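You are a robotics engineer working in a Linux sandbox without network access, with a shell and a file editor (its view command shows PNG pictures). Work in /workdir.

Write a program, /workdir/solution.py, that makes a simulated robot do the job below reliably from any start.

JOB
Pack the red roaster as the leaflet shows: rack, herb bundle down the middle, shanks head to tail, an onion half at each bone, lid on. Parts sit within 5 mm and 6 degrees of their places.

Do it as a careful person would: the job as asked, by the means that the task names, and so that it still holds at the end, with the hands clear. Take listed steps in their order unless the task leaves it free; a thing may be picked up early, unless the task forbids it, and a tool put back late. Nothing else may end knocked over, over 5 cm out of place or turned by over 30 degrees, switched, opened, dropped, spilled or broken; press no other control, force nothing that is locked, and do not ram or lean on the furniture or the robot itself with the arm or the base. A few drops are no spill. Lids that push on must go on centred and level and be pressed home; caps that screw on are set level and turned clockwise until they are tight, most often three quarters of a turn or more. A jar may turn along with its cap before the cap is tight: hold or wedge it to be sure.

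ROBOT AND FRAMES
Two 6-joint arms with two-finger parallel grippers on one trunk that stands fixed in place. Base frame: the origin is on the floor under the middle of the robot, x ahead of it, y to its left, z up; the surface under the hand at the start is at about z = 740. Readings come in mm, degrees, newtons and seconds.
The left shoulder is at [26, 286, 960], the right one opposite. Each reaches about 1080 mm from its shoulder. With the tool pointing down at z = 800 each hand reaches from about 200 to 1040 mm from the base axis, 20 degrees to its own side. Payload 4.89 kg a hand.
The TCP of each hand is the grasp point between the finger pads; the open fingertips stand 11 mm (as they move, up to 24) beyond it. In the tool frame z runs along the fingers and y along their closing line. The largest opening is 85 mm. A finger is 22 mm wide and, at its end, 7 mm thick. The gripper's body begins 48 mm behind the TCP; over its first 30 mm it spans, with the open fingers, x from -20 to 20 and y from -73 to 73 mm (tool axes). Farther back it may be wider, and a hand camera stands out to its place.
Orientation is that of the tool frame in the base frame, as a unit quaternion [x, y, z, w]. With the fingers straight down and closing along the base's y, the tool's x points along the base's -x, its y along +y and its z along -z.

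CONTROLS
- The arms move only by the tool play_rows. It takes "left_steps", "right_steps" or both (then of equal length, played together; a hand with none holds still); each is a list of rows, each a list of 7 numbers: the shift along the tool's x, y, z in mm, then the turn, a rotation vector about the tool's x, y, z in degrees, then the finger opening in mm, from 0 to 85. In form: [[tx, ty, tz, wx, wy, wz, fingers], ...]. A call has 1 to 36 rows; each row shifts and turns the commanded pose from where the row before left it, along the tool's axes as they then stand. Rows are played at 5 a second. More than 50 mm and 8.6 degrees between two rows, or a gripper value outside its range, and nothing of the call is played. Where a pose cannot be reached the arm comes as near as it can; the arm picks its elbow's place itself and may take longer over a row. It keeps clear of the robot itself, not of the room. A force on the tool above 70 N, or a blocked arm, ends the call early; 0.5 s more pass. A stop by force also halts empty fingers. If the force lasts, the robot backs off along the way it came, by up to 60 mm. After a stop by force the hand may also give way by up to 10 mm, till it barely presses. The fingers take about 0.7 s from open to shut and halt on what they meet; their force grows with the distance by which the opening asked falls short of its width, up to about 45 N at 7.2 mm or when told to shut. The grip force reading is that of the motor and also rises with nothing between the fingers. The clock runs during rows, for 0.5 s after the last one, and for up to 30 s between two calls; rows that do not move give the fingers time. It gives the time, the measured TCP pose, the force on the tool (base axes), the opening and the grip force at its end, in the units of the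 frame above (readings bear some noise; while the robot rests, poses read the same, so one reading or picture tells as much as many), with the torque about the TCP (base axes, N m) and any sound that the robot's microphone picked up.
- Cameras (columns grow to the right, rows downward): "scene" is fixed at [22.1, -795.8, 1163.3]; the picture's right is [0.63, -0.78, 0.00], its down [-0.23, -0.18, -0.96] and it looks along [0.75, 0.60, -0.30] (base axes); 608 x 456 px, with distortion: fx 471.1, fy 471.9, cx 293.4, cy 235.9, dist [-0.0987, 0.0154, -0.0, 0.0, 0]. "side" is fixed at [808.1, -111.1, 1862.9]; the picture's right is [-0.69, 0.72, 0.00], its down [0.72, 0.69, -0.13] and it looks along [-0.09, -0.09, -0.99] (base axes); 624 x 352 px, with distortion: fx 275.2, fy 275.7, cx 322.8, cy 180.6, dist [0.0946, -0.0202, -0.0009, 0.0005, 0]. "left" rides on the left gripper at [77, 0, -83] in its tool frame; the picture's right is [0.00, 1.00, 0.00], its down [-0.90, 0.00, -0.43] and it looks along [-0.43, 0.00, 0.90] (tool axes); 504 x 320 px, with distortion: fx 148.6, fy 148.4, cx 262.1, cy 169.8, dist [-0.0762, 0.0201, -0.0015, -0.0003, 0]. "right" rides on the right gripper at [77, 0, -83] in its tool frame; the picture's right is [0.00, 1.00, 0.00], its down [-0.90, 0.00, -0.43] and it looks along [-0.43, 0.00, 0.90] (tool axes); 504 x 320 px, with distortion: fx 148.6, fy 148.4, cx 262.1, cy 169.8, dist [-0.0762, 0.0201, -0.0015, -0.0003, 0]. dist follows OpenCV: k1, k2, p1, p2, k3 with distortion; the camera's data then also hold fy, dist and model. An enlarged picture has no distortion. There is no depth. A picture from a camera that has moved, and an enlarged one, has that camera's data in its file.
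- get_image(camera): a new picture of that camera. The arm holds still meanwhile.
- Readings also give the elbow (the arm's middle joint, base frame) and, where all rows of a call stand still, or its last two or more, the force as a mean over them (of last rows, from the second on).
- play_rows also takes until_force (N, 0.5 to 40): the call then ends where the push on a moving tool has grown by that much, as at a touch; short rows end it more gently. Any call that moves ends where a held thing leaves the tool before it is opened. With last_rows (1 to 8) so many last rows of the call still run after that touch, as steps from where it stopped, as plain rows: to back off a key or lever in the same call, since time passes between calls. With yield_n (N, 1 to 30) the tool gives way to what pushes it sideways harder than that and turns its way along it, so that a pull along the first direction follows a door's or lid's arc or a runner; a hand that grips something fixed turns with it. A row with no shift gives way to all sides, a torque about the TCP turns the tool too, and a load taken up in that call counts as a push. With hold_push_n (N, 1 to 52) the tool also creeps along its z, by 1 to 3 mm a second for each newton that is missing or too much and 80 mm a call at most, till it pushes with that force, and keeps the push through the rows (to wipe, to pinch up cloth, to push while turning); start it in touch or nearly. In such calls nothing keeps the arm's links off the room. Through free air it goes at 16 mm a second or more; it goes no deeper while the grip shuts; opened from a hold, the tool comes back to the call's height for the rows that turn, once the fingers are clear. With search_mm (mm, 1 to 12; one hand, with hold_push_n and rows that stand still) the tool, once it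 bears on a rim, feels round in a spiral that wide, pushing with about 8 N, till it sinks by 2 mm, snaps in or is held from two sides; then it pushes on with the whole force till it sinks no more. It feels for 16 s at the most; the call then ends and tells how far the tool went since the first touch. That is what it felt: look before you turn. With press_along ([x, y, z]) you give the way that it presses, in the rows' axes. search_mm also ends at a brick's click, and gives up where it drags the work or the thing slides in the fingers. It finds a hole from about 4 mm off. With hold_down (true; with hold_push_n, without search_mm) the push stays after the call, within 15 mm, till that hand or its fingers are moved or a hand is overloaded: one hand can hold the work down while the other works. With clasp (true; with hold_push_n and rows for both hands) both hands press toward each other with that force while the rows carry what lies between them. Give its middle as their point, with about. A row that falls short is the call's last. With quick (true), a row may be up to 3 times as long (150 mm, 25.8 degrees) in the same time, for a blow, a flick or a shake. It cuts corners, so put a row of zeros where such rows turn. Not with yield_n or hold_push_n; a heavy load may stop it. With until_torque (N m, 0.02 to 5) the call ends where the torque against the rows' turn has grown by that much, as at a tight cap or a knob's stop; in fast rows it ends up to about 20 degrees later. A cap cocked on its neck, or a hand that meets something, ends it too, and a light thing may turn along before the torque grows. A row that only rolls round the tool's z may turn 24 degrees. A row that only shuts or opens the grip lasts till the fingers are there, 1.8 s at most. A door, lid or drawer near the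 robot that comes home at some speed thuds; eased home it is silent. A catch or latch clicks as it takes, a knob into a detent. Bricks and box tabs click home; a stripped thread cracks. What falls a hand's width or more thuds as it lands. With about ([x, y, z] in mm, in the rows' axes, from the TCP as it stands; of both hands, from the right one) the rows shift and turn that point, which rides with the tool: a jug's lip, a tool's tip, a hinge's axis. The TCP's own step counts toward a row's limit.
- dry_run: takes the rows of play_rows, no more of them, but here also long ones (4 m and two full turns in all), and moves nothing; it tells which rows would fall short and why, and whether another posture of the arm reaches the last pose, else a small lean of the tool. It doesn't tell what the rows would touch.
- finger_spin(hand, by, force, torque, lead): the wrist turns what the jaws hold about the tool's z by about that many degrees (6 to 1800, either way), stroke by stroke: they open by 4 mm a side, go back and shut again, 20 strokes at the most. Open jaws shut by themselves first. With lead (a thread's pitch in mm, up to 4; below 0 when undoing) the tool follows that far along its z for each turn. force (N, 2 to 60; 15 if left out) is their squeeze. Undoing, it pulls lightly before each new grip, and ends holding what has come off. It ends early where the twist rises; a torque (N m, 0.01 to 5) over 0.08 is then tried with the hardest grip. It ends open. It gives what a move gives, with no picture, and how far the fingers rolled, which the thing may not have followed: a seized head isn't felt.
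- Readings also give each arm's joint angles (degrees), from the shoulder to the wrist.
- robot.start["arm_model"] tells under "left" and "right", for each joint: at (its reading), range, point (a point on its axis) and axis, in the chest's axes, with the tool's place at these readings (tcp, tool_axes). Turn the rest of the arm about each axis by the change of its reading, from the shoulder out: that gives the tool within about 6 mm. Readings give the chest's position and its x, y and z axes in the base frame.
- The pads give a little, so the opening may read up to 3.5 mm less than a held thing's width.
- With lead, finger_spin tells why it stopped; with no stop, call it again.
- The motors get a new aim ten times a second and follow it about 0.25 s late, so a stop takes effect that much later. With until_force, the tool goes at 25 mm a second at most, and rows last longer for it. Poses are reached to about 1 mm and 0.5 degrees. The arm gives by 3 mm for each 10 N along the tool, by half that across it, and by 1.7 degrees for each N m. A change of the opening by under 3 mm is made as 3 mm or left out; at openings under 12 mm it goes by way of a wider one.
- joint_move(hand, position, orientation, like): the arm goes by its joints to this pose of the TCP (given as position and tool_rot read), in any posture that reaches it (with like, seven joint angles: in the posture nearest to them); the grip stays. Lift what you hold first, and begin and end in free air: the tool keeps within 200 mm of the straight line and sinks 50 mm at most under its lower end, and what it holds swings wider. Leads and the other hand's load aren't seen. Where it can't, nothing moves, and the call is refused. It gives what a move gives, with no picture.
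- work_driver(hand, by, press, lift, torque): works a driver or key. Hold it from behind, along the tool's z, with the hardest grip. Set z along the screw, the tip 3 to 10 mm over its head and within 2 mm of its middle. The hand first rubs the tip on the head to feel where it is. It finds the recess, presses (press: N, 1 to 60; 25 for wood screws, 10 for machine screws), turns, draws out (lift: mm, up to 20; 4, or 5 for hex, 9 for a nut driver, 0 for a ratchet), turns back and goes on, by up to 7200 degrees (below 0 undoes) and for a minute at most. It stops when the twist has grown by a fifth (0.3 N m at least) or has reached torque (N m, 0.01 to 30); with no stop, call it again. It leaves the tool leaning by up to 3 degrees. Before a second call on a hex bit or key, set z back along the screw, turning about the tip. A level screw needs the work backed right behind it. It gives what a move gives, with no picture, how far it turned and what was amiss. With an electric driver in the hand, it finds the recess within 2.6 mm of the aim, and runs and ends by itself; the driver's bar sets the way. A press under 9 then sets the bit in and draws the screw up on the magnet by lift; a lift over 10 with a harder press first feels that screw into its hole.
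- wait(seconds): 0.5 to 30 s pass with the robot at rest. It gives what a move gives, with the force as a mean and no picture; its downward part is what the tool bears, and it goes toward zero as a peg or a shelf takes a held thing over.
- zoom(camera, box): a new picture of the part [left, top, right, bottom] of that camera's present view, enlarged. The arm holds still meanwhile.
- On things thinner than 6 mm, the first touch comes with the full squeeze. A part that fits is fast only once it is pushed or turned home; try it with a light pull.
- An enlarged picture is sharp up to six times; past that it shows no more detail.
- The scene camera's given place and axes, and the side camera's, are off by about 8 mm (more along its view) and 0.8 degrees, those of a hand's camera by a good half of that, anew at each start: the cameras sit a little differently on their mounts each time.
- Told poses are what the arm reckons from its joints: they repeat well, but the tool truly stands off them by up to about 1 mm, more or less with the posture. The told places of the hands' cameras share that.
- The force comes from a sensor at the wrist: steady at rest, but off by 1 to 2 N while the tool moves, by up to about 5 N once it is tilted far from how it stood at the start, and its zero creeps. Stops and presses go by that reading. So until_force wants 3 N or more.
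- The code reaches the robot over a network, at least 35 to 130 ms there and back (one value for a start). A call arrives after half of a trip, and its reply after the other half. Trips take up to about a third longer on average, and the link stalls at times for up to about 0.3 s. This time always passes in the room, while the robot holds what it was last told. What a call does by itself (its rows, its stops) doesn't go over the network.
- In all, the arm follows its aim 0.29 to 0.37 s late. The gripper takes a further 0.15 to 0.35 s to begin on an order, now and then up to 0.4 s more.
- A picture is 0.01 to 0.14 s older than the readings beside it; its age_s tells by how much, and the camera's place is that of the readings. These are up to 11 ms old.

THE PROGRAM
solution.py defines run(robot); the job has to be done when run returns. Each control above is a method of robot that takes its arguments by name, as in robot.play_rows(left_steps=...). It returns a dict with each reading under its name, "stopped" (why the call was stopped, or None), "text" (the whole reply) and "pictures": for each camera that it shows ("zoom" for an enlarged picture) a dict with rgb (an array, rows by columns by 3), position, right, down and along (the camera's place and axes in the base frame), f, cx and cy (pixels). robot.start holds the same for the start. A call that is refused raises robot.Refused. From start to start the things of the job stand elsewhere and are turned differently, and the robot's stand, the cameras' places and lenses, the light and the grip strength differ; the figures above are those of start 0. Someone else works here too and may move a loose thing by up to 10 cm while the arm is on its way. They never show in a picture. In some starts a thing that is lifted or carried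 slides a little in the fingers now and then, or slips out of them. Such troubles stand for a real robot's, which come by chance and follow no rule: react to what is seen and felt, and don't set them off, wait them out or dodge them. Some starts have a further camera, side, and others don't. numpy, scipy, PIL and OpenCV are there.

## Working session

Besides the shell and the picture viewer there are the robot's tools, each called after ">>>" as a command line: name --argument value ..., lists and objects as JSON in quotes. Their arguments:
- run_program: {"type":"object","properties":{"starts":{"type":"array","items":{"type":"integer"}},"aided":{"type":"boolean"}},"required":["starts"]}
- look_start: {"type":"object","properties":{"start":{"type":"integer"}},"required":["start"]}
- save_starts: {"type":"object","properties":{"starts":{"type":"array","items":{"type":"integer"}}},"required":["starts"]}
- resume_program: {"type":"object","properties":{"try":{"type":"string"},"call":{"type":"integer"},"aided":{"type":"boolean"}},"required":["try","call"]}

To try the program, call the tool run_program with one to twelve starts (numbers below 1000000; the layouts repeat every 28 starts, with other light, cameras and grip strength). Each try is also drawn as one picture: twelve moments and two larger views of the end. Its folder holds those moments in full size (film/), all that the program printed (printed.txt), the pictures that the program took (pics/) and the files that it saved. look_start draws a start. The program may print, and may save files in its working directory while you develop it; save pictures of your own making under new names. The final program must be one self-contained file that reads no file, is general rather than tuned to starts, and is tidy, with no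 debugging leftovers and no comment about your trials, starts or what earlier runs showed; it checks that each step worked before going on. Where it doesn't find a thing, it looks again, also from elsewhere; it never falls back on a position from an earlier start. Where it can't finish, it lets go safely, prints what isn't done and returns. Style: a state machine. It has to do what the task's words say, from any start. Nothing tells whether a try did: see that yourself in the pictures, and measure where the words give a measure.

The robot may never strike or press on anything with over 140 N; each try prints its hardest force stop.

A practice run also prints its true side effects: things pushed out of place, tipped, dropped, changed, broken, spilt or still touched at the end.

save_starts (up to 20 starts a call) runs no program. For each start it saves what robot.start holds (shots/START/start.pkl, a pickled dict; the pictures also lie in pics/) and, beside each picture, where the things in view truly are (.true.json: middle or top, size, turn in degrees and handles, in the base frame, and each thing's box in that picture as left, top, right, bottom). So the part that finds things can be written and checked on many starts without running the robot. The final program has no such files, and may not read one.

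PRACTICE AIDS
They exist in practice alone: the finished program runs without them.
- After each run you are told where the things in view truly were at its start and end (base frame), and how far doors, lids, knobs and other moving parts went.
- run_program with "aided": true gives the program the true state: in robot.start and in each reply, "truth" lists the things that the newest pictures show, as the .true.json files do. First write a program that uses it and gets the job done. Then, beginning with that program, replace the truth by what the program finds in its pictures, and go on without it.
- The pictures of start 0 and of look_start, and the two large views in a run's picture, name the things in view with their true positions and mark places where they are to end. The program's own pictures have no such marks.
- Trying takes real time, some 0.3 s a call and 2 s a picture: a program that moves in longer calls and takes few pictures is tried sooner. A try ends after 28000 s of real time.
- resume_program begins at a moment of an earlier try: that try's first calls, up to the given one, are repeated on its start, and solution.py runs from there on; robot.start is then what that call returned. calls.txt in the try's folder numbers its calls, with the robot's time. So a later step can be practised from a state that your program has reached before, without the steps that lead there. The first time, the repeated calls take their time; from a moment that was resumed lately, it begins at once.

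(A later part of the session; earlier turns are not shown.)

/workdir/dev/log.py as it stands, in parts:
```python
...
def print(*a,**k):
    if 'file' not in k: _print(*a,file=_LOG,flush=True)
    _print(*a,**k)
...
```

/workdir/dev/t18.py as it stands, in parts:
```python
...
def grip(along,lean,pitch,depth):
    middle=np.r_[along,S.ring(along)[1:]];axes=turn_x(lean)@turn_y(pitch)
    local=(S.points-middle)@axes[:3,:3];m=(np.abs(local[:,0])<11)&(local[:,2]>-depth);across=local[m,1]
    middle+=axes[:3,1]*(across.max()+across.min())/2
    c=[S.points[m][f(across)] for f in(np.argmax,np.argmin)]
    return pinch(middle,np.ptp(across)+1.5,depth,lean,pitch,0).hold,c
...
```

```bash
cd /workdir && ls runs | tail -30 && ls dev && cat dev/log.py && cat dev/sum.py && cat dev/x12.py && cat dev/g6.py
```

```text
014_start77
014_start81
015_start0
016_start30
016_start61
016_start64
016_start76
016_start77
016_start81
017_start1
017_start10
017_start11
017_start3
017_start7
017_start9
018_start64
019_start1
019_start10
019_start11
019_start3
019_start30
019_start64
019_start7
019_start9
020_start1
020_start10
020_start3
020_start30
020_start64
020_start9
cal.py
cam.py
carve.py
clear.py
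clear2.py
clear3.py
fing.py
fitrim.py
fitshank.py
g.py
g2.py
g3.py
g4.py
g5.py
g6.py
grips.py
holes.py
leaf.py
leafcam.npy
lib0.py
log.py
mont.py
off.py
orbit0.pkl
rect.py
shankC.npy
shankR.npy
show.py
solution_016.py
sum.py
t1.py
t10.py
t11.py
t12.py
t13.py
t14.py
t15.py
t16.py
t17.py
t18.out
t18.py
t2.py
t3.py
t4.py
t5.py
t6.py
t7.py
t8.py
t9.py
tab2.py
tex.npy
x1.py
x10.py
x11.py
x12.py
x2.py
x3.py
x4.py
x5.py
x6.py
x7.py
x8.py
x9.py


# ---- development logging
import pickle, time as _time, os as _os
from PIL import Image as _Image
np.set_printoptions(linewidth=200,suppress=True,precision=1)
_LOG=open('log.txt','w')
def log(*a): print(*a,file=_LOG,flush=True)
_print=print
def print(*a,**k):
    if 'file' not in k: _print(*a,file=_LOG,flush=True)
    _print(*a,**k)
_K={'red roaster':ROASTER,'red roaster lid':LID,'seared lamb shank':SHANK,'red onion half':ONION,'herb bundle':HERB,'roasting rack':RACK}
_S=dict(truth=[],n=0,clock=0,pics=[],calls=0,state='')
def _tpose(t):
    c=list(t['centre']);n=t['name']
    if 'roaster' in n: c[2]=t['foot_top_z'][0]
    if 'rack' in n: c[2]=t['foot_top_z'][0]+PLATE
    return level(*c,t['yaw']+(0 if 'shank' in n else 90))
def _d(p): return '(%.1f,%.1f,%.1f y%.1f p%.1f r%.1f)'%(*p[:3,3],yaw_of(p),pitch_of(p),roll_of(p))
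def _vs(shape,p):
    T=[t for t in _S['truth'] if _K.get(t['name']) is shape]
    if not T: return ''
    t=min(T,key=lambda t:gap(_tpose(t),p));q=_tpose(t)
    return ' ERR(%.1f,%.1f,%.1f y%.1f t%d)'%(*(p-q)[:3,3],wrap(yaw_of(p)-yaw_of(q),shape.period) if shape is not ONION else 0,t['tilt'])
class _Robot:
    def __init__(s,r): s.r=r;s.start=r.start;s.Refused=r.Refused
    def zoom(s,**k):
        r=s.r.zoom(**k);_S['truth']=r.get('truth',_S['truth']);_S['last']=r['pictures']['zoom'];_S['calls']+=1;return r
    def play_rows(s,**k):
        r=s.r.play_rows(**k);_S['truth']=r.get('truth',_S['truth']);_S['clock']=r['clock'];_S['calls']+=1
        a='left' if 'left_steps' in k else 'right';rows=np.array(k[a+'_steps'])
        if 'until_force' in k or r['stopped'] or not rows[:,:6].any():
            log('    #%d'%_S['calls'],a[0],len(rows),'rows ask %.1f'%rows[-1,6],'->',r[a+'_position'],'F',r[a+'_ft_force'],'w',r[a+'_width'],'f',r[a+'_finger_force'],(r['stopped'] or '')[:90])
        snd=[l for l in r['text'].split('\n') if 'sound' in l or 'heard' in l]
        if snd: log('    SOUND',snd)
        return r
    def __getattr__(s,n): return getattr(s.r,n)
_pic=Arm.picture
def _picture(s,points):
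    v=_pic(s,points);v.index=len(_S['pics'])
    _S['pics'].append(dict(label=_S['state'],arm=s.name,camera=s.camera,opening=s.opening,picture=_S['last'],truth=_S['truth'],mount=s.mount,things=[(t.shape.name,t.pose,t.is_level) for t in _S['job'].things]))
    return v
Arm.picture=_picture
def _wrap_state(name):
    f=getattr(Job,name)
    def g(s,*a):
        _S['state']=name;log('%s t=%.0f call %d pic %d'%(name.upper(),_S['clock'],_S['calls'],len(_S['pics'])),s.thing.shape.name if s.thing else '',s.arm.name)
        r=f(s,*a)
        if name=='calibrate':
            for arm in s.calibrated: log('   mount',arm.name,np.round(untwist(arm.mount),2).tolist())
        if name=='take_stock':
            for t in s.things: log('   stock',t.shape.name,_d(t.pose))
        if name=='inspect':
            log('   roaster',_d(s.roaster.pose),_vs(ROASTER,s.roaster.pose),'filled',list(s.filled))
            T=[t for t in _S['truth'] if t['name']=='red roaster']
            for t in s.contents():
                o='   in: %s %s'%(t.shape.name,_d(inverse(s.roaster.pose)@t.pose))
                U=[u for u in _S['truth'] if _K.get(u['name']) is t.shape]
                if T and U: u=min(U,key=lambda u:gap(_tpose(u),t.pose));o+=' TRUE %s t%d'%(_d(inverse(_tpose(T[0]))@_tpose(u)),u['tilt'])
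                log(o)
        if name=='make_plan' and s.plan:
            p=s.plan;h=p.grip.hold.tool@DOWN;oth=s.others(s.thing)
            log('   plan hold',_d(h),'w%.1f'%p.grip.hold.width,'goal',_d(p.goal),'margins',p.pick_margin,p.put_margin,'room %.1f/%.1f'%tuple(hand_room(q@p.grip.hold.tool,p.grip.hold.width+4,0,oth)[0] for q in(p.start,p.goal)))
        if name in('set_down',): log('   let go at',_d(s.thing.pose),_vs(s.thing.shape,s.thing.pose))
        return r
    g.__name__=name;setattr(Job,name,g)
for _n in 'find_rack calibrate take_stock inspect choose measure make_plan grasp carry set_down put_back recover finish'.split(): _wrap_state(_n)
_refit=Job.refit
def _refit2(s,thing,views):
    ok=_refit(s,thing,views);log('   refit',thing.shape.name,ok,'level' if thing.is_level else 'NOTLEVEL',_d(thing.pose),_vs(thing.shape,thing.pose),'share',_S.get('shares'));return ok
Job.refit=_refit2
_fl=Shape.flattened
def _fl2(s,views,pose,share,supports):
    _S['quiet']=True;r=_fl(s,views,pose,share,supports)
    _S['shares']='%.2f free %s'%(share,_d(pose))+('' if r is None else ' flat %.2f'%s.fit(views,r,FLAT,(2.5,))[1]);_S['quiet']=False;return r
Shape.flattened=_fl2
def _wrap_fit(c):
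    f=c.fit
    def g(s,views,guess,*a,**k):
        r=f(s,views,guess,*a,**k)
        if len(views)==1 and _S['state'] in('grasp','carry'): log('   fit1',s.name,'pic',views[0].index,'share %.2f'%r[1],'delta',untwist(inverse(guess)@r[0]),_vs(s,r[0]),'guess',_vs(s,guess))
        return r
    c.fit=g
_wrap_fit(Shape);_wrap_fit(Rack)
_cal=calibrate
def calibrate(sightings):
    r=_cal(sightings);log('   calib',len(sightings),'miss %.2f'%r[2],_d(r[1]),_vs(RACK,r[1]));return r
_scan=Job.scan
def _scan2(s,point,half):
    n=len(s.things);t0=_time.time();_scan(s,point,half);log('   scan',np.round(point),half,s.arm.name,'%.0fs'%(_time.time()-t0),[t.shape.name+_vs(t.shape,t.pose) for t in s.things[n:]])
Job.scan=_scan2
_fd=Job.feel_down
def _fd2(s,tool):
    h=_fd(s,tool);log('   rests %.1f over; off'%h,untwist(inverse(tool)@s.arm.pose),_vs(s.thing.shape,s.arm.pose@s.in_hand));return h
Job.feel_down=_fd2
def run(robot):
    j=_S['job']=Job(_Robot(robot));t0=_time.time()
    try: j.run()
    finally:
        log('END t=%.0f real %.0f setbacks %d transfers %d pics %d'%(_S['clock'],_time.time()-t0,j.setbacks,j.transfers,len(_S['pics'])))
        pickle.dump(_S['pics'],open('data.pkl','wb'))
import sys,re
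# one line per transfer
for d in sys.argv[1:]:
    print('==',d);o=''
    err=lambda l:(re.findall(r'ERR\(([^)]*)\)',l) or [''])[0]
    st=''
    for l in open(d+'/log.txt'):
        l=l.rstrip();w=l.split()
        if not w: continue
        if w[0].isupper() and w[0]!='SOUND' and not l.startswith(' '): st=w[0]
        if l.startswith('MEASURE'):
            if o: print(o)
            o='c%s p%s %s'%(w[3],w[5],w[6])
        elif l.startswith('GRASP'): o+=' '+w[-1][0].upper()
        elif w[0]=='refit' and st=='MEASURE': o+=' m[%s%s %s]'%('' if 'True' in l else 'LOST ','~' if 'NOTL' in l else '',err(l))
        elif w[0]=='refit' and ('NOTL' in l or 'False' in l): o+=' !%s%s[%s]'%(w[1],'~' if 'True' in l else 'LOST',err(l))
        elif w[0]=='plan': o+=' room '+w[-1]
        elif w[0]=='fit1' and w[1]!='roaster': o+=' %s%s'%(st[0].lower(),l.split('share ')[1][:4])
        elif w[0]=='rests': o+=' h'+w[1]
        elif w[0]=='in:': last=l;ins.append(l)
        elif w[0]=='roaster': ins=[];filled=l.count("'")//2;o+=' =%d'%filled
        elif l.startswith('END'):
            print(o);o='';print(l)
        elif w[0]=='SOUND' or not l.startswith(' ') and not w[0].isupper(): o+='\n    '+l[:170]+'\n   '
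        elif w[0]=='scan' and o: o+=' scan(%s)'%l.split('[',2)[2][:90]
    if o: print(o)

import json
def run(robot):
    out=open('grip.txt','w')
    T=robot.start['truth']
    L,R=Arm(robot,'left'),Arm(robot,'right')
    t=[t for t in T if t['name']=='herb bundle'][0]
    rng=np.random.default_rng(int(abs(T[0]['centre'][0])*10))
    def cmd(ask,tag,n=0):
        L.asked=float(ask);t0=L.reading['clock'];w0=L.opening
        L.fingers(ask)
        print(json.dumps([tag,n,round(ask,2),w0,L.opening,L.squeeze,round(L.reading['clock']-t0,2),(L.reading['stopped'] or '')[:60]]),file=out,flush=True)
    for a in(L,R):
        a.fingers(0);f=a.squeeze;a.fingers(0);print(a.name,'shut',a.opening,f,a.squeeze,end=' ');a.fingers(40)
    p=level(*t['centre'],t['yaw']+90)
    th=Thing(HERB,p)
    plan=plan_transfer(L,th,[stance(HERB,p)],[],0)
    tool=plan.start@plan.grip.entry.tool
    L.asked=34
    L.go(L.within_reach(raised(tool,120)),backed(tool))
    if L.move(tool,step=4,until_force=6): return print('met')
    while L.reading['clock']<520:
        cmd(rng.choice([25,28,35.5]),'o');cmd(rng.choice([14.5,15,15.5]),'S4')
    cmd(34,'o');L.go(backed(tool))
import json,glob,numpy as np,collections,sys
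H=collections.defaultdict(lambda:[0,0])
for d in sorted(glob.glob('runs/%s_*'%sys.argv[1])):
    R=[json.loads(l) for l in open(d+'/grip.txt')]
    W=20.6;h=collections.defaultdict(lambda:[0,0])
    for i,r in enumerate(R):
        if r[0][0] in 'Sf':
            e=R[i+1] if i+1<len(R) and R[i+1][0]=='again' else r
            an=bool(r[7] or e[7])
            if not an and e[5]>1.4 and e[4]>e[2]+0.4: W=e[4]+e[5]/11
            elif not an and e[5]<1 and e[4]<W-0.7: W=None or e[4]-1;continue
            ov=W-r[2]
            if ov>0:
                for q in(H,h): k=(round(ov*2)/2);q[k][0]+=1;q[k][1]+=an
                H[r[0],'mv%d'%(r[1]>0)][0]+=1;H[r[0],'mv%d'%(r[1]>0)][1]+=an
    print(d[-2:],sorted(h.items()))
print(sorted((k,v) for k,v in H.items() if not isinstance(k,tuple)));print(sorted((k,v) for k,v in H.items() if isinstance(k,tuple)))
```

View /workdir/start0/pics/000_side.png

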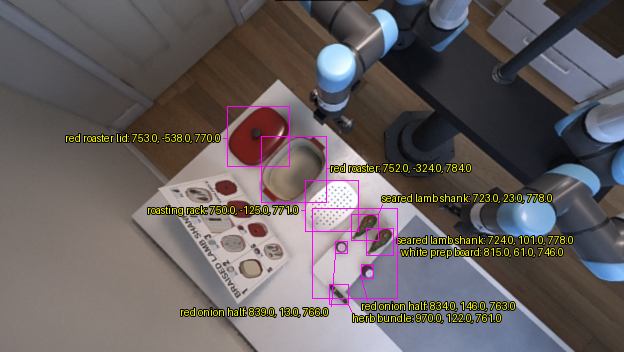

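View /workdir/start0/pics/000_scene.png

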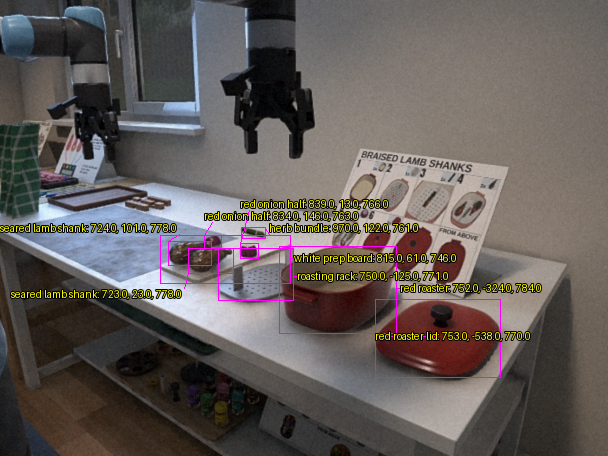

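```bash
cd /workdir && cat > dev/g7.py <<'E'
import json,glob,numpy as np,collections,sys
for d in sorted(glob.glob('runs/020_*')):
    R=[json.loads(l) for l in open(d+'/grip.txt')]
    print(d, open(d+'/printed.txt').read()[:100].replace('\n',' ') if glob.glob(d+'/printed.txt') else '')
    for ask in (14.5,15,15.5):
        for w0 in (25,28,35.5):
            S=[r for r in R if r[0]=='S4' and r[2]==ask and abs(r[3]-w0)<1.5]
            if S:
                f=np.array([r[5] for r in S]);w=np.array([r[4] for r in S])
                print('  ask',ask,'from',w0,'n',len(S),'f %.1f..%.1f med %.1f'%(f.min(),f.max(),np.median(f)),'w %.1f..%.1f'%(w.min(),w.max()),'stops',sum(bool(r[7]) for r in S),'t %.2f'%np.mean([r[6] for r in S]))
E
python3 dev/g7.py; ls runs/020_start1; cat dev/grips.py; python3 dev/grips.py runs/016_* runs/015_*
```

```text
runs/020_start1 left shut 0.0 25.8 25.9 right shut 0.0 36.0 34.8 
  ask 14.5 from 25 n 19 f 11.3..15.2 med 11.9 w 17.6..18.0 stops 0 t 1.94
  ask 14.5 from 28 n 17 f 9.8..14.2 med 12.1 w 17.2..18.0 stops 0 t 1.91
  ask 14.5 from 35.5 n 18 f 9.5..12.6 med 11.9 w 17.2..18.0 stops 0 t 2.31
  ask 15 from 25 n 12 f 8.6..11.9 med 9.9 w 17.6..18.0 stops 0 t 1.72
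  ask 15 from 28 n 14 f 7.9..12.1 med 9.4 w 17.6..18.0 stops 0 t 1.74
  ask 15 from 35.5 n 15 f 8.6..12.0 med 11.0 w 17.6..18.0 stops 0 t 2.07
  ask 15.5 from 25 n 11 f 6.3..11.0 med 10.0 w 17.6..18.5 stops 0 t 1.80
  ask 15.5 from 28 n 12 f 6.2..11.2 med 9.0 w 17.6..18.0 stops 0 t 1.69
  ask 15.5 from 35.5 n 21 f 5.7..12.0 med 10.3 w 17.6..18.5 stops 0 t 1.81
runs/020_start10 left shut 0.0 23.3 23.6 right shut 0.0 16.3 16.3 
  ask 14.5 from 25 n 14 f 10.3..13.3 med 11.3 w 18.0..18.3 stops 0 t 1.86
  ask 14.5 from 28 n 23 f 10.4..13.4 med 11.1 w 18.0..18.3 stops 0 t 2.10
  ask 14.5 from 35.5 n 17 f 10.5..13.1 med 11.1 w 18.0..18.3 stops 0 t 2.42
  ask 15 from 25 n 9 f 9.7..11.7 med 11.4 w 18.0..18.3 stops 0 t 1.81
  ask 15 from 28 n 13 f 9.0..11.7 med 11.0 w 18.0..18.3 stops 0 t 2.12
  ask 15 from 35.5 n 15 f 9.1..11.9 med 10.6 w 18.0..18.3 stops 0 t 2.13
  ask 15.5 from 25 n 15 f 7.6..10.6 med 8.7 w 18.0..18.3 stops 0 t 1.95
  ask 15.5 from 28 n 12 f 7.7..9.9 med 8.4 w 18.0..18.3 stops 0 t 1.87
  ask 15.5 from 35.5 n 13 f 7.2..9.7 med 8.2 w 18.0..18.3 stops 0 t 2.24
runs/020_start3 left shut 0.0 33.2 33.8 right shut 0.0 23.7 24.0 
  ask 14.5 from 25 n 19 f 12.3..16.4 med 15.2 w 18.2..18.5 stops 0 t 2.11
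  ask 14.5 from 28 n 17 f 11.9..16.0 med 14.0 w 18.2..18.2 stops 0 t 2.02
  ask 14.5 from 35.5 n 10 f 12.0..15.9 med 14.4 w 18.2..18.2 stops 0 t 2.23
  ask 15 from 25 n 15 f 11.0..14.5 med 11.5 w 18.2..18.5 stops 0 t 1.88
  ask 15 from 28 n 17 f 10.8..14.4 med 11.8 w 18.2..18.5 stops 0 t 2.09
  ask 15 from 35.5 n 17 f 11.2..14.3 med 11.7 w 18.2..18.5 stops 0 t 2.24
  ask 15.5 from 25 n 15 f 8.4..12.7 med 9.1 w 18.5..18.5 stops 0 t 1.65
  ask 15.5 from 28 n 17 f 7.7..11.5 med 9.0 w 18.5..18.5 stops 0 t 1.70
  ask 15.5 from 35.5 n 10 f 8.8..11.3 med 9.8 w 18.5..18.5 stops 0 t 1.88
runs/020_start30 left shut 0.0 24.2 24.0 right shut 0.0 26.6 26.2 
  ask 14.5 from 25 n 16 f 14.2..15.7 med 14.9 w 18.4..18.4 stops 0 t 2.11
  ask 14.5 from 28 n 11 f 13.7..15.4 med 14.8 w 18.4..18.4 stops 0 t 2.11
  ask 14.5 from 35.5 n 19 f 13.6..15.6 med 15.0 w 18.4..18.4 stops 0 t 2.39
  ask 15 from 25 n 8 f 12.1..13.2 med 12.8 w 18.4..18.4 stops 0 t 2.11
  ask 15 from 28 n 9 f 12.3..14.3 med 13.2 w 18.4..18.4 stops 0 t 1.99
  ask 15 from 35.5 n 16 f 11.9..14.5 med 13.2 w 18.4..18.8 stops 0 t 2.32
  ask 15.5 from 25 n 15 f 9.3..13.6 med 11.5 w 18.4..18.8 stops 0 t 1.84
  ask 15.5 from 28 n 17 f 9.0..13.0 med 11.3 w 18.4..18.8 stops 0 t 2.06
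  ask 15.5 from 35.5 n 16 f 8.9..13.1 med 11.6 w 18.4..18.8 stops 0 t 2.41
runs/020_start64 left shut 0.0 32.2 32.5 right shut 0.0 27.0 27.2 
  ask 14.5 from 25 n 17 f 12.5..16.8 med 16.2 w 17.6..18.0 stops 0 t 1.98
  ask 14.5 from 28 n 14 f 12.4..17.3 med 15.5 w 17.6..18.0 stops 0 t 2.06
  ask 14.5 from 35.5 n 15 f 12.1..17.1 med 14.0 w 17.6..18.0 stops 0 t 2.19
  ask 15 from 25 n 18 f 9.0..14.1 med 11.6 w 17.6..18.0 stops 0 t 1.89
  ask 15 from 28 n 16 f 10.5..14.5 med 12.0 w 17.6..18.4 stops 0 t 1.92
  ask 15 from 35.5 n 15 f 10.5..16.0 med 12.5 w 17.6..18.0 stops 0 t 2.26
  ask 15.5 from 25 n 12 f 6.7..11.5 med 8.5 w 17.6..18.0 stops 0 t 1.74
  ask 15.5 from 28 n 10 f 8.4..15.3 med 11.3 w 17.6..18.4 stops 0 t 1.78
  ask 15.5 from 35.5 n 17 f 6.6..13.8 med 9.7 w 17.6..18.0 stops 0 t 1.84
runs/020_start9 left shut 0.0 28.4 29.3 right shut 0.0 32.0 32.3 
  ask 14.5 from 25 n 11 f 14.7..17.9 med 15.2 w 18.5..18.7 stops 0 t 1.85
  ask 14.5 from 28 n 16 f 14.4..17.7 med 14.9 w 18.5..18.7 stops 0 t 2.06
  ask 14.5 from 35.5 n 18 f 14.1..17.8 med 15.0 w 18.5..18.7 stops 0 t 2.24
  ask 15 from 25 n 16 f 11.8..15.4 med 14.8 w 18.5..18.7 stops 0 t 1.83
  ask 15 from 28 n 16 f 13.0..15.5 med 14.8 w 18.5..18.7 stops 0 t 1.93
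  ask 15 from 35.5 n 13 f 12.7..15.3 med 15.0 w 18.5..18.7 stops 0 t 2.26
  ask 15.5 from 25 n 21 f 10.9..14.2 med 12.0 w 18.7..18.7 stops 0 t 1.77
  ask 15.5 from 28 n 11 f 10.5..14.0 med 12.1 w 18.7..18.7 stops 0 t 1.80
  ask 15.5 from 35.5 n 15 f 10.6..14.2 med 13.4 w 18.7..18.7 stops 0 t 2.11
calls.txt
film
film.png
grip.txt
pics
printed.txt
solution.py
import sys,re
for d in sys.argv[1:]:
    print('==',d)
    L=open(d+'/log.txt').read().split('\n')
    for i,l in enumerate(L):
        if l.startswith('CARRY') and ' shank ' in l:
            pl=[x for x in L[:i] if x.startswith('   plan')][-1]
            last=[x for x in L[:i] if x.startswith('    #')][-1]
            nxt=L[i+1]
            print(l.split()[3],l.split()[-1][0],re.search(r'hold (\(.*?\) w[\d.]+)',pl).group(1),re.search(r'ask [\d.]+',last).group(0),re.search(r' w .*?f [\d.]+',last).group(0),'LOST' if 'left the' in nxt else (re.search(r'delta \[.*?\]',nxt) or re.search('.*',nxt)).group(0)[:60])
== runs/016_start30
150 r (15.0,-3.5,15.9 y-0.0 p-0.0 r14.0) w38.1 ask 36.7  w 39.2 f 10.0 LOST
174 r (-22.0,13.0,7.7 y180.0 p-0.0 r45.9) w53.7 ask 48.2  w 50.8 f 11.2 delta [-0.3  0.   0.2 -0.  -0.2  0.1]
194 r (15.0,-3.5,15.9 y180.0 p-0.0 r-14.0) w38.1 ask 36.1  w 38.4 f 10.9 delta [-10.1  -0.1  -0.6  -0.    9.   -1.1]
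236 r (15.0,-3.5,15.9 y180.0 p-0.0 r-14.0) w38.1 ask 36.1  w 39.2 f 14.6 delta [-1.7  0.6 -2.   0.  -3.1 -1.7]
265 r (18.8,16.8,4.5 y-11.1 p4.6 r-67.6) w41.3 ask 37.4  w 40.4 f 11.6 delta [-0.8 -0.6  1.3 -0.1 -0.7 -0.2]
288 r (-25.4,5.1,12.0 y3.0 p-11.6 r-14.6) w53.4 ask 47.7  w 50.0 f 10.6 delta [ 0.3 -1.  -1.4 -0.1 -0.3  0.1]
309 r (15.0,-3.5,15.9 y-0.0 p-0.0 r14.0) w38.1 ask 36.6  w 39.2 f 11.3 delta [-1.   0.4 -0.3  0.  -1.8 -1.4]
== runs/016_start61
221 r (15.0,-3.5,15.9 y-0.0 p-0.0 r14.0) w38.1 ask 35.9  w 39.2 f 10.0 LOST
247 r (-25.4,-4.6,11.3 y-4.3 p-11.2 r21.3) w53.6 ask 45.5  w 48.8 f 10.1 delta [ 0.4 -0.1 -0.7 -0.  -1.8 -0.2]
269 r (15.0,-3.5,15.9 y-0.0 p-0.0 r14.0) w38.1 ask 35.4  w 38.8 f 11.0 LOST
292 r (15.0,-3.5,15.9 y-0.0 p-0.0 r14.0) w38.1 ask 35.2  w 38.0 f 10.5 LOST
316 r (-2.3,16.9,-2.7 y25.0 p1.4 r-93.1) w49.0 ask 42.5  w 45.2 f 11.1 delta [-1.4 -0.6  1.5  0.1  1.5  4.1]
340 r (-24.6,9.4,5.3 y8.2 p-8.8 r-43.2) w53.7 ask 48.5  w 52.0 f 12.3 LOST
368 r (-22.0,7.6,11.5 y0.0 p-0.0 r-23.0) w53.4 ask 46.5  w 50.0 f 12.8 delta [ 1.1 -1.7 -1.8 -0.1 -3.6  0.1]
390 r (15.0,-3.5,15.9 y-0.0 p-0.0 r14.0) w38.1 ask 35.2  w 38.0 f 10.4 LOST
416 r (15.0,-3.5,15.9 y-0.0 p-0.0 r14.0) w38.1 ask 34.9  w 38.4 f 11.1 LOST
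440 r (-22.0,17.3,0.5 y180.0 p0.0 r80.1) w52.8 ask 47.7  w 51.2 f 10.1 delta [ 0.4 -0.  -1.2  0.  -1.7  1.7]
463 r (-22.0,14.2,6.2 y180.0 p-0.0 r52.8) w53.9 ask 47.9  w 50.8 f 10.4 delta [-0.3  0.3 -1.   0.  -1.2 -0.7]
486 r (15.0,-3.5,15.9 y180.0 p-0.0 r-14.0) w38.1 ask 36.0  w 39.2 f 10.9 LOST
511 r (-25.4,17.0,0.3 y11.9 p-1.9 r-81.1) w52.7 ask 47.0  w 50.4 f 12.4 delta [ 1.6 -0.2 -0.1  0.  -1.2  0.3]
535 r (-22.0,8.5,11.1 y0.0 p-0.0 r-26.4) w53.4 ask 47.5  w 50.4 f 10.2 LOST
559 r (15.0,-3.5,15.9 y-0.0 p-0.0 r14.0) w38.1 ask 35.4  w 38.8 f 13.0 delta [-0.4  0.2 -1.6 -0.  -2.1 -0.9]
591 l (-22.0,1.1,8.8 y180.0 p-0.0 r0.0) w53.4 ask 47.8  w 51.2 f 13.0 delta [-0.8  0.6 -3.4  0.   1.7  0.1]
615 r (15.0,-3.5,15.9 y180.0 p-0.0 r-14.0) w38.1 ask 35.6  w 38.8 f 12.4 delta [-2.3  0.9 -2.1  0.  -3.6 -1.1]
== runs/016_start64
== runs/016_start76
139 r (11.1,-3.1,15.5 y-2.9 p-11.6 r14.3) w38.7 ask 34.3  w 39.3 f 10.5 delta [ 0.1  0.7 -1.1  0.1 -1.9  2.3]
171 l (-22.0,1.1,8.8 y180.0 p-0.0 r-0.0) w53.4 ask 46.7  w 51.5 f 11.2 delta [-2.4  0.8 -3.3  0.   2.5  0.4]
197 r (18.9,-3.4,15.5 y-177.1 p-11.6 r-14.3) w38.1 ask 34.3  w 38.7 f 9.5 LOST
223 r (-22.0,16.1,-10.4 y180.0 p0.0 r115.1) w53.8 ask 46.0  w 50.7 f 11.6 delta [ 1.   0.1  0.6 -0.   0.1 -0.1]
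249 r (5.0,17.2,5.4 y180.0 p0.0 r65.8) w47.1 ask 40.9  w 45.5 f 10.3 delta [-2.  -0.1  3.   0.  -0.9  1.6]
276 r (-22.0,8.8,10.9 y180.0 p-0.0 r27.6) w53.5 ask 45.1  w 49.9 f 11.2 delta [-1.4 -0.1  0.1 -0.1 -3.8  0.4]
300 r (18.9,-3.4,15.5 y-177.1 p-11.6 r-14.3) w38.1 ask 33.7  w 38.0 f 10.2 LOST
686 r (-24.6,3.6,8.3 y2.4 p-11.8 r-11.7) w53.4 ask 46.8  w 51.5 f 11.3 delta [ 2.2  0.3 -3.1 -0.   5.1 -0.6]
1457 r (-8.0,-10.8,9.1 y-180.0 p-0.0 r-43.9) w52.8 ask 43.8  w 48.1 f 8.3 delta [-1.8 -0.2 -0.1 -0.   0.2  0.9]
1513 r (15.0,-3.5,15.9 y180.0 p-0.0 r-14.0) w38.1 ask 34.9  w 40.0 f 10.0 LOST
1539 r (-16.7,2.5,7.6 y176.7 p-24.8 r7.7) w53.4 ask 46.9  w 51.5 f 11.4 delta [-3.4 -0.1 -3.  -0.   1.7 -0.6]
1564 r (15.0,-3.5,15.9 y180.0 p-0.0 r-14.0) w38.1 ask 35.0  w 40.0 f 10.3 delta [-0.5  0.1 -3.9  0.  -1.9 -0.4]
1595 r (5.0,1.7,12.0 y-0.0 p-0.0 r0.0) w44.3 ask 38.0  w 42.9 f 10.1 delta [ 0.1  0.4 -3.   0.  -3.4  0.4]
1630 r (15.0,4.7,11.6 y0.0 p-0.0 r-14.0) w37.8 ask 34.2  w 38.7 f 9.8 delta [ 2.6  0.  -1.5 -0.   1.8  0.1]
1664 r (15.0,-8.8,-19.2 y-0.0 p0.0 r149.3) w38.8 ask 36.5  w 41.1 f 9.9 delta [-0.3 -0.3  1.2 -0.1  4.1  1.7]
1696 l (-22.0,-8.5,-16.9 y-0.0 p0.0 r143.7) w53.6 ask 44.8  w 49.7 f 10.0 delta [-0.8 -0.4 -2.1 -0.  -1.2 -1.9]
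1729 l (-25.4,-10.3,7.5 y-8.6 p-8.4 r46.2) w54.0 ask 45.6  w 50.7 f 11.1 delta [ 0.5  0.4 -0.6  0.  -0.4 -0.1]
1755 r (15.0,-3.5,15.9 y-0.0 p-0.0 r14.0) w38.1 ask 34.7  w 39.5 f 10.0 LOST
== runs/016_start77
372 r (15.0,-3.5,15.9 y-0.0 p-0.0 r14.0) w38.1 ask 35.7  w 38.4 f 14.1 delta [ 0.2  0.8 -0.8  0.  -1.8  0.3]
456 r (-8.0,18.3,0.3 y180.0 p0.0 r80.8) w51.5 ask 46.5  w 48.3 f 12.4 delta [-0.2 -0.3 -0.1  0.  -1.1  1.7]
478 r (15.0,12.3,11.6 y180.0 p-0.0 r38.8) w39.4 ask 36.7  w 38.9 f 10.4 delta [-3.2 -0.9  0.2 -0.  -0.3  1.8]
500 r (15.0,-3.5,15.9 y180.0 p-0.0 r-14.0) w38.1 ask 35.5  w 38.0 f 12.3 delta [-2.5  0.4 -1.6  0.  -1.4 -2.1]
== runs/016_start81
121 r (15.0,-3.5,15.9 y-0.0 p-0.0 r14.0) w38.1 ask 36.1  w 38.9 f 15.0 LOST
142 r (15.0,-3.5,15.9 y-0.0 p-0.0 r14.0) w38.1 ask 36.1  w 38.3 f 10.4 LOST
169 l (-22.0,-0.8,8.6 y-0.0 p-0.0 r8.9) w53.5 ask 46.6  w 49.7 f 11.2 LOST
196 l (-22.0,1.1,8.8 y0.0 p-0.0 r-0.0) w53.4 ask 48.5  w 51.1 f 13.2 delta [ 1.  -1.4 -0.8 -0.1 -2.4  0.5]
218 r (15.0,-3.5,15.9 y-0.0 p-0.0 r14.0) w38.1 ask 36.8  w 38.9 f 10.7 LOST
239 r (-8.0,17.7,-6.9 y0.0 p0.0 r-105.0) w51.5 ask 46.5  w 48.8 f 12.4 LOST
266 r (-25.4,16.4,1.5 y11.6 p-3.3 r-74.5) w53.7 ask 47.7  w 50.8 f 12.4 delta [-1.1 -0.1 -3.1 -0.  -0.  -0.1]
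288 r (5.0,10.4,13.3 y0.0 p-0.0 r-30.0) w45.1 ask 41.8  w 43.9 f 11.4 delta [ 0.8 -0.1 -1.9 -0.1  0.9  1.3]
308 r (15.0,-3.5,15.9 y-0.0 p-0.0 r14.0) w38.1 ask 36.1  w 38.3 f 10.6 LOST
331 r (-25.5,17.3,-0.5 y12.0 p-1.0 r-85.3) w51.9 ask 48.2  w 50.8 f 11.9 LOST
356 r (-25.5,17.0,0.1 y11.9 p-1.7 r-81.8) w52.6 ask 47.6  w 50.8 f 13.8 delta [ 1.4 -0.  -2.5  0.   0.1  0.3]
379 r (-8.0,9.8,12.7 y0.0 p-0.0 r-28.2) w52.3 ask 46.2  w 48.8 f 11.3 delta [ 0.9  0.6 -3.2  0.  -3.   0.2]
401 r (15.0,-3.5,15.9 y-0.0 p-0.0 r14.0) w38.1 ask 35.5  w 38.0 f 12.7 delta [-1.7  2.2 -1.5  0.1 -2.9  1.6]
431 l (-22.0,1.1,8.8 y0.0 p-0.0 r-0.0) w53.4 ask 48.6  w 51.7 f 12.2 delta [ 2.6  0.5 -3.   0.  -3.2  0.5]
452 r (15.0,-3.5,15.9 y180.0 p-0.0 r-14.0) w38.1 ask 36.1  w 38.0 f 10.2 LOST
479 r (-22.0,15.9,3.3 y180.0 p0.0 r65.7) w54.2 ask 49.1  w 51.7 f 11.5 delta [-0.3 -0.1 -0.2 -0.  -1.2  1.9]
502 r (-8.0,14.9,8.1 y180.0 p-0.0 r50.3) w52.6 ask 46.4  w 48.8 f 12.1 delta [-0.2 -0.2  0.8 -0.  -1.1  0.3]
534 r (18.9,-3.4,15.5 y-177.1 p-11.6 r-14.3) w38.1 ask 34.0  w 36.7 f 13.7 LOST
559 r (-18.6,16.3,1.8 y168.5 p-3.5 r73.2) w53.8 ask 48.4  w 51.1 f 10.8 delta [-0.7 -0.1 -0.6  0.  -1.3  2.2]
587 l (-8.0,15.5,7.3 y180.0 p-0.0 r53.3) w52.7 ask 47.0  w 49.7 f 12.8 delta [-1.   0.5 -1.5 -0.  -1.3 -0.2]
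610 r (18.9,-3.4,15.5 y-177.1 p-11.6 r-14.3) w38.1 ask 34.8  w 37.3 f 10.4 LOST
631 r (-22.0,1.1,8.8 y180.0 p-0.0 r-0.0) w53.4 ask 51.4  w 50.8 f 27.0 LOST
658 r (-22.0,1.1,8.8 y180.0 p-0.0 r0.0) w53.4 ask 48.6  w 51.7 f 12.5 delta [-1.9  0.1 -2.6  0.   3.2  0.9]
679 r (15.0,-3.5,15.9 y180.0 p-0.0 r-14.0) w38.1 ask 36.6  w 39.2 f 13.2 LOST
702 r (15.0,-3.5,15.9 y180.0 p-0.0 r-14.0) w38.1 ask 36.1  w 39.2 f 14.0 delta [-1.  -0.2 -2.9 -0.   2.5 -0.2]
== runs/015_start0
149 r (-22.0,2.0,8.8 y0.0 p-0.0 r-4.0) w53.4 ask 49.0  w 51.5 f 12.8 delta [ 2.4 -1.1 -1.4 -0.1 -2.  -0.8]
172 r (15.0,-3.5,15.9 y-0.0 p-0.0 r14.0) w38.1 ask 36.0  w 38.9 f 11.9 delta [-0.2 -0.4 -0.1 -0.1 -1.9 -0.6]
201 r (-22.0,1.8,8.8 y0.0 p-0.0 r-3.0) w53.4 ask 48.8  w 51.5 f 11.7 delta [ 2.3 -0.8 -2.1 -0.1 -2.9 -0.4]
225 r (-22.0,1.6,8.8 y0.0 p-0.0 r-2.0) w53.4 ask 49.0  w 51.5 f 11.9 delta [ 1.4 -0.9 -1.2 -0.  -3.   0.4]
249 r (-22.0,0.7,8.8 y-0.0 p-0.0 r2.0) w53.4 ask 49.1  w 51.5 f 12.1 delta [ 2.  -1.2 -2.9 -0.1 -2.5 -0.6]
271 r (-22.0,0.7,8.8 y-0.0 p-0.0 r2.0) w53.4 ask 49.7  w 52.1 f 10.0 delta [ 1.3 -0.5 -2.2 -0.  -2.5  0.6]
293 r (-22.0,1.5,8.8 y0.0 p-0.0 r-1.8) w53.4 ask 49.3  w 51.5 f 11.3 delta [ 2.1 -0.9 -2.6 -0.1 -2.3  0. ]
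317 r (-22.0,1.5,8.8 y0.0 p-0.0 r-1.8) w53.4 ask 49.0  w 51.5 f 12.1 delta [ 2.  -1.  -2.1 -0.1 -2.2 -0.5]
341 r (-22.0,1.6,8.8 y0.0 p-0.0 r-2.0) w53.4 ask 49.2  w 51.5 f 11.8 delta [ 1.9 -0.8 -2.4 -0.  -2.7  0.1]
365 r (-22.0,1.1,8.8 y0.0 p-0.0 r-0.0) w53.4 ask 48.6  w 51.2 f 10.7 delta [ 2.3 -0.9  0.1 -0.1 -2.6 -0.9]
389 r (-22.0,0.7,8.8 y-0.0 p-0.0 r2.0) w53.4 ask 48.5  w 51.2 f 14.2 delta [ 2.3 -0.9 -2.  -0.1 -3.4 -0.4]
413 r (-22.0,0.7,8.8 y-0.0 p-0.0 r1.8) w53.4 ask 48.6  w 51.2 f 14.0 delta [ 1.5 -0.9 -3.3 -0.1 -2.9 -0.2]
434 r (-22.0,1.6,8.8 y0.0 p-0.0 r-1.9) w53.4 ask 48.4  w 51.2 f 14.1 delta [ 1.7 -0.9 -2.8 -0.1 -2.7 -0.4]
457 r (15.0,-3.5,15.9 y180.0 p-0.0 r-14.0) w38.1 ask 36.1  w 38.4 f 11.9 delta [-2.6  1.2 -1.6  0.  -4.3 -0.2]
```

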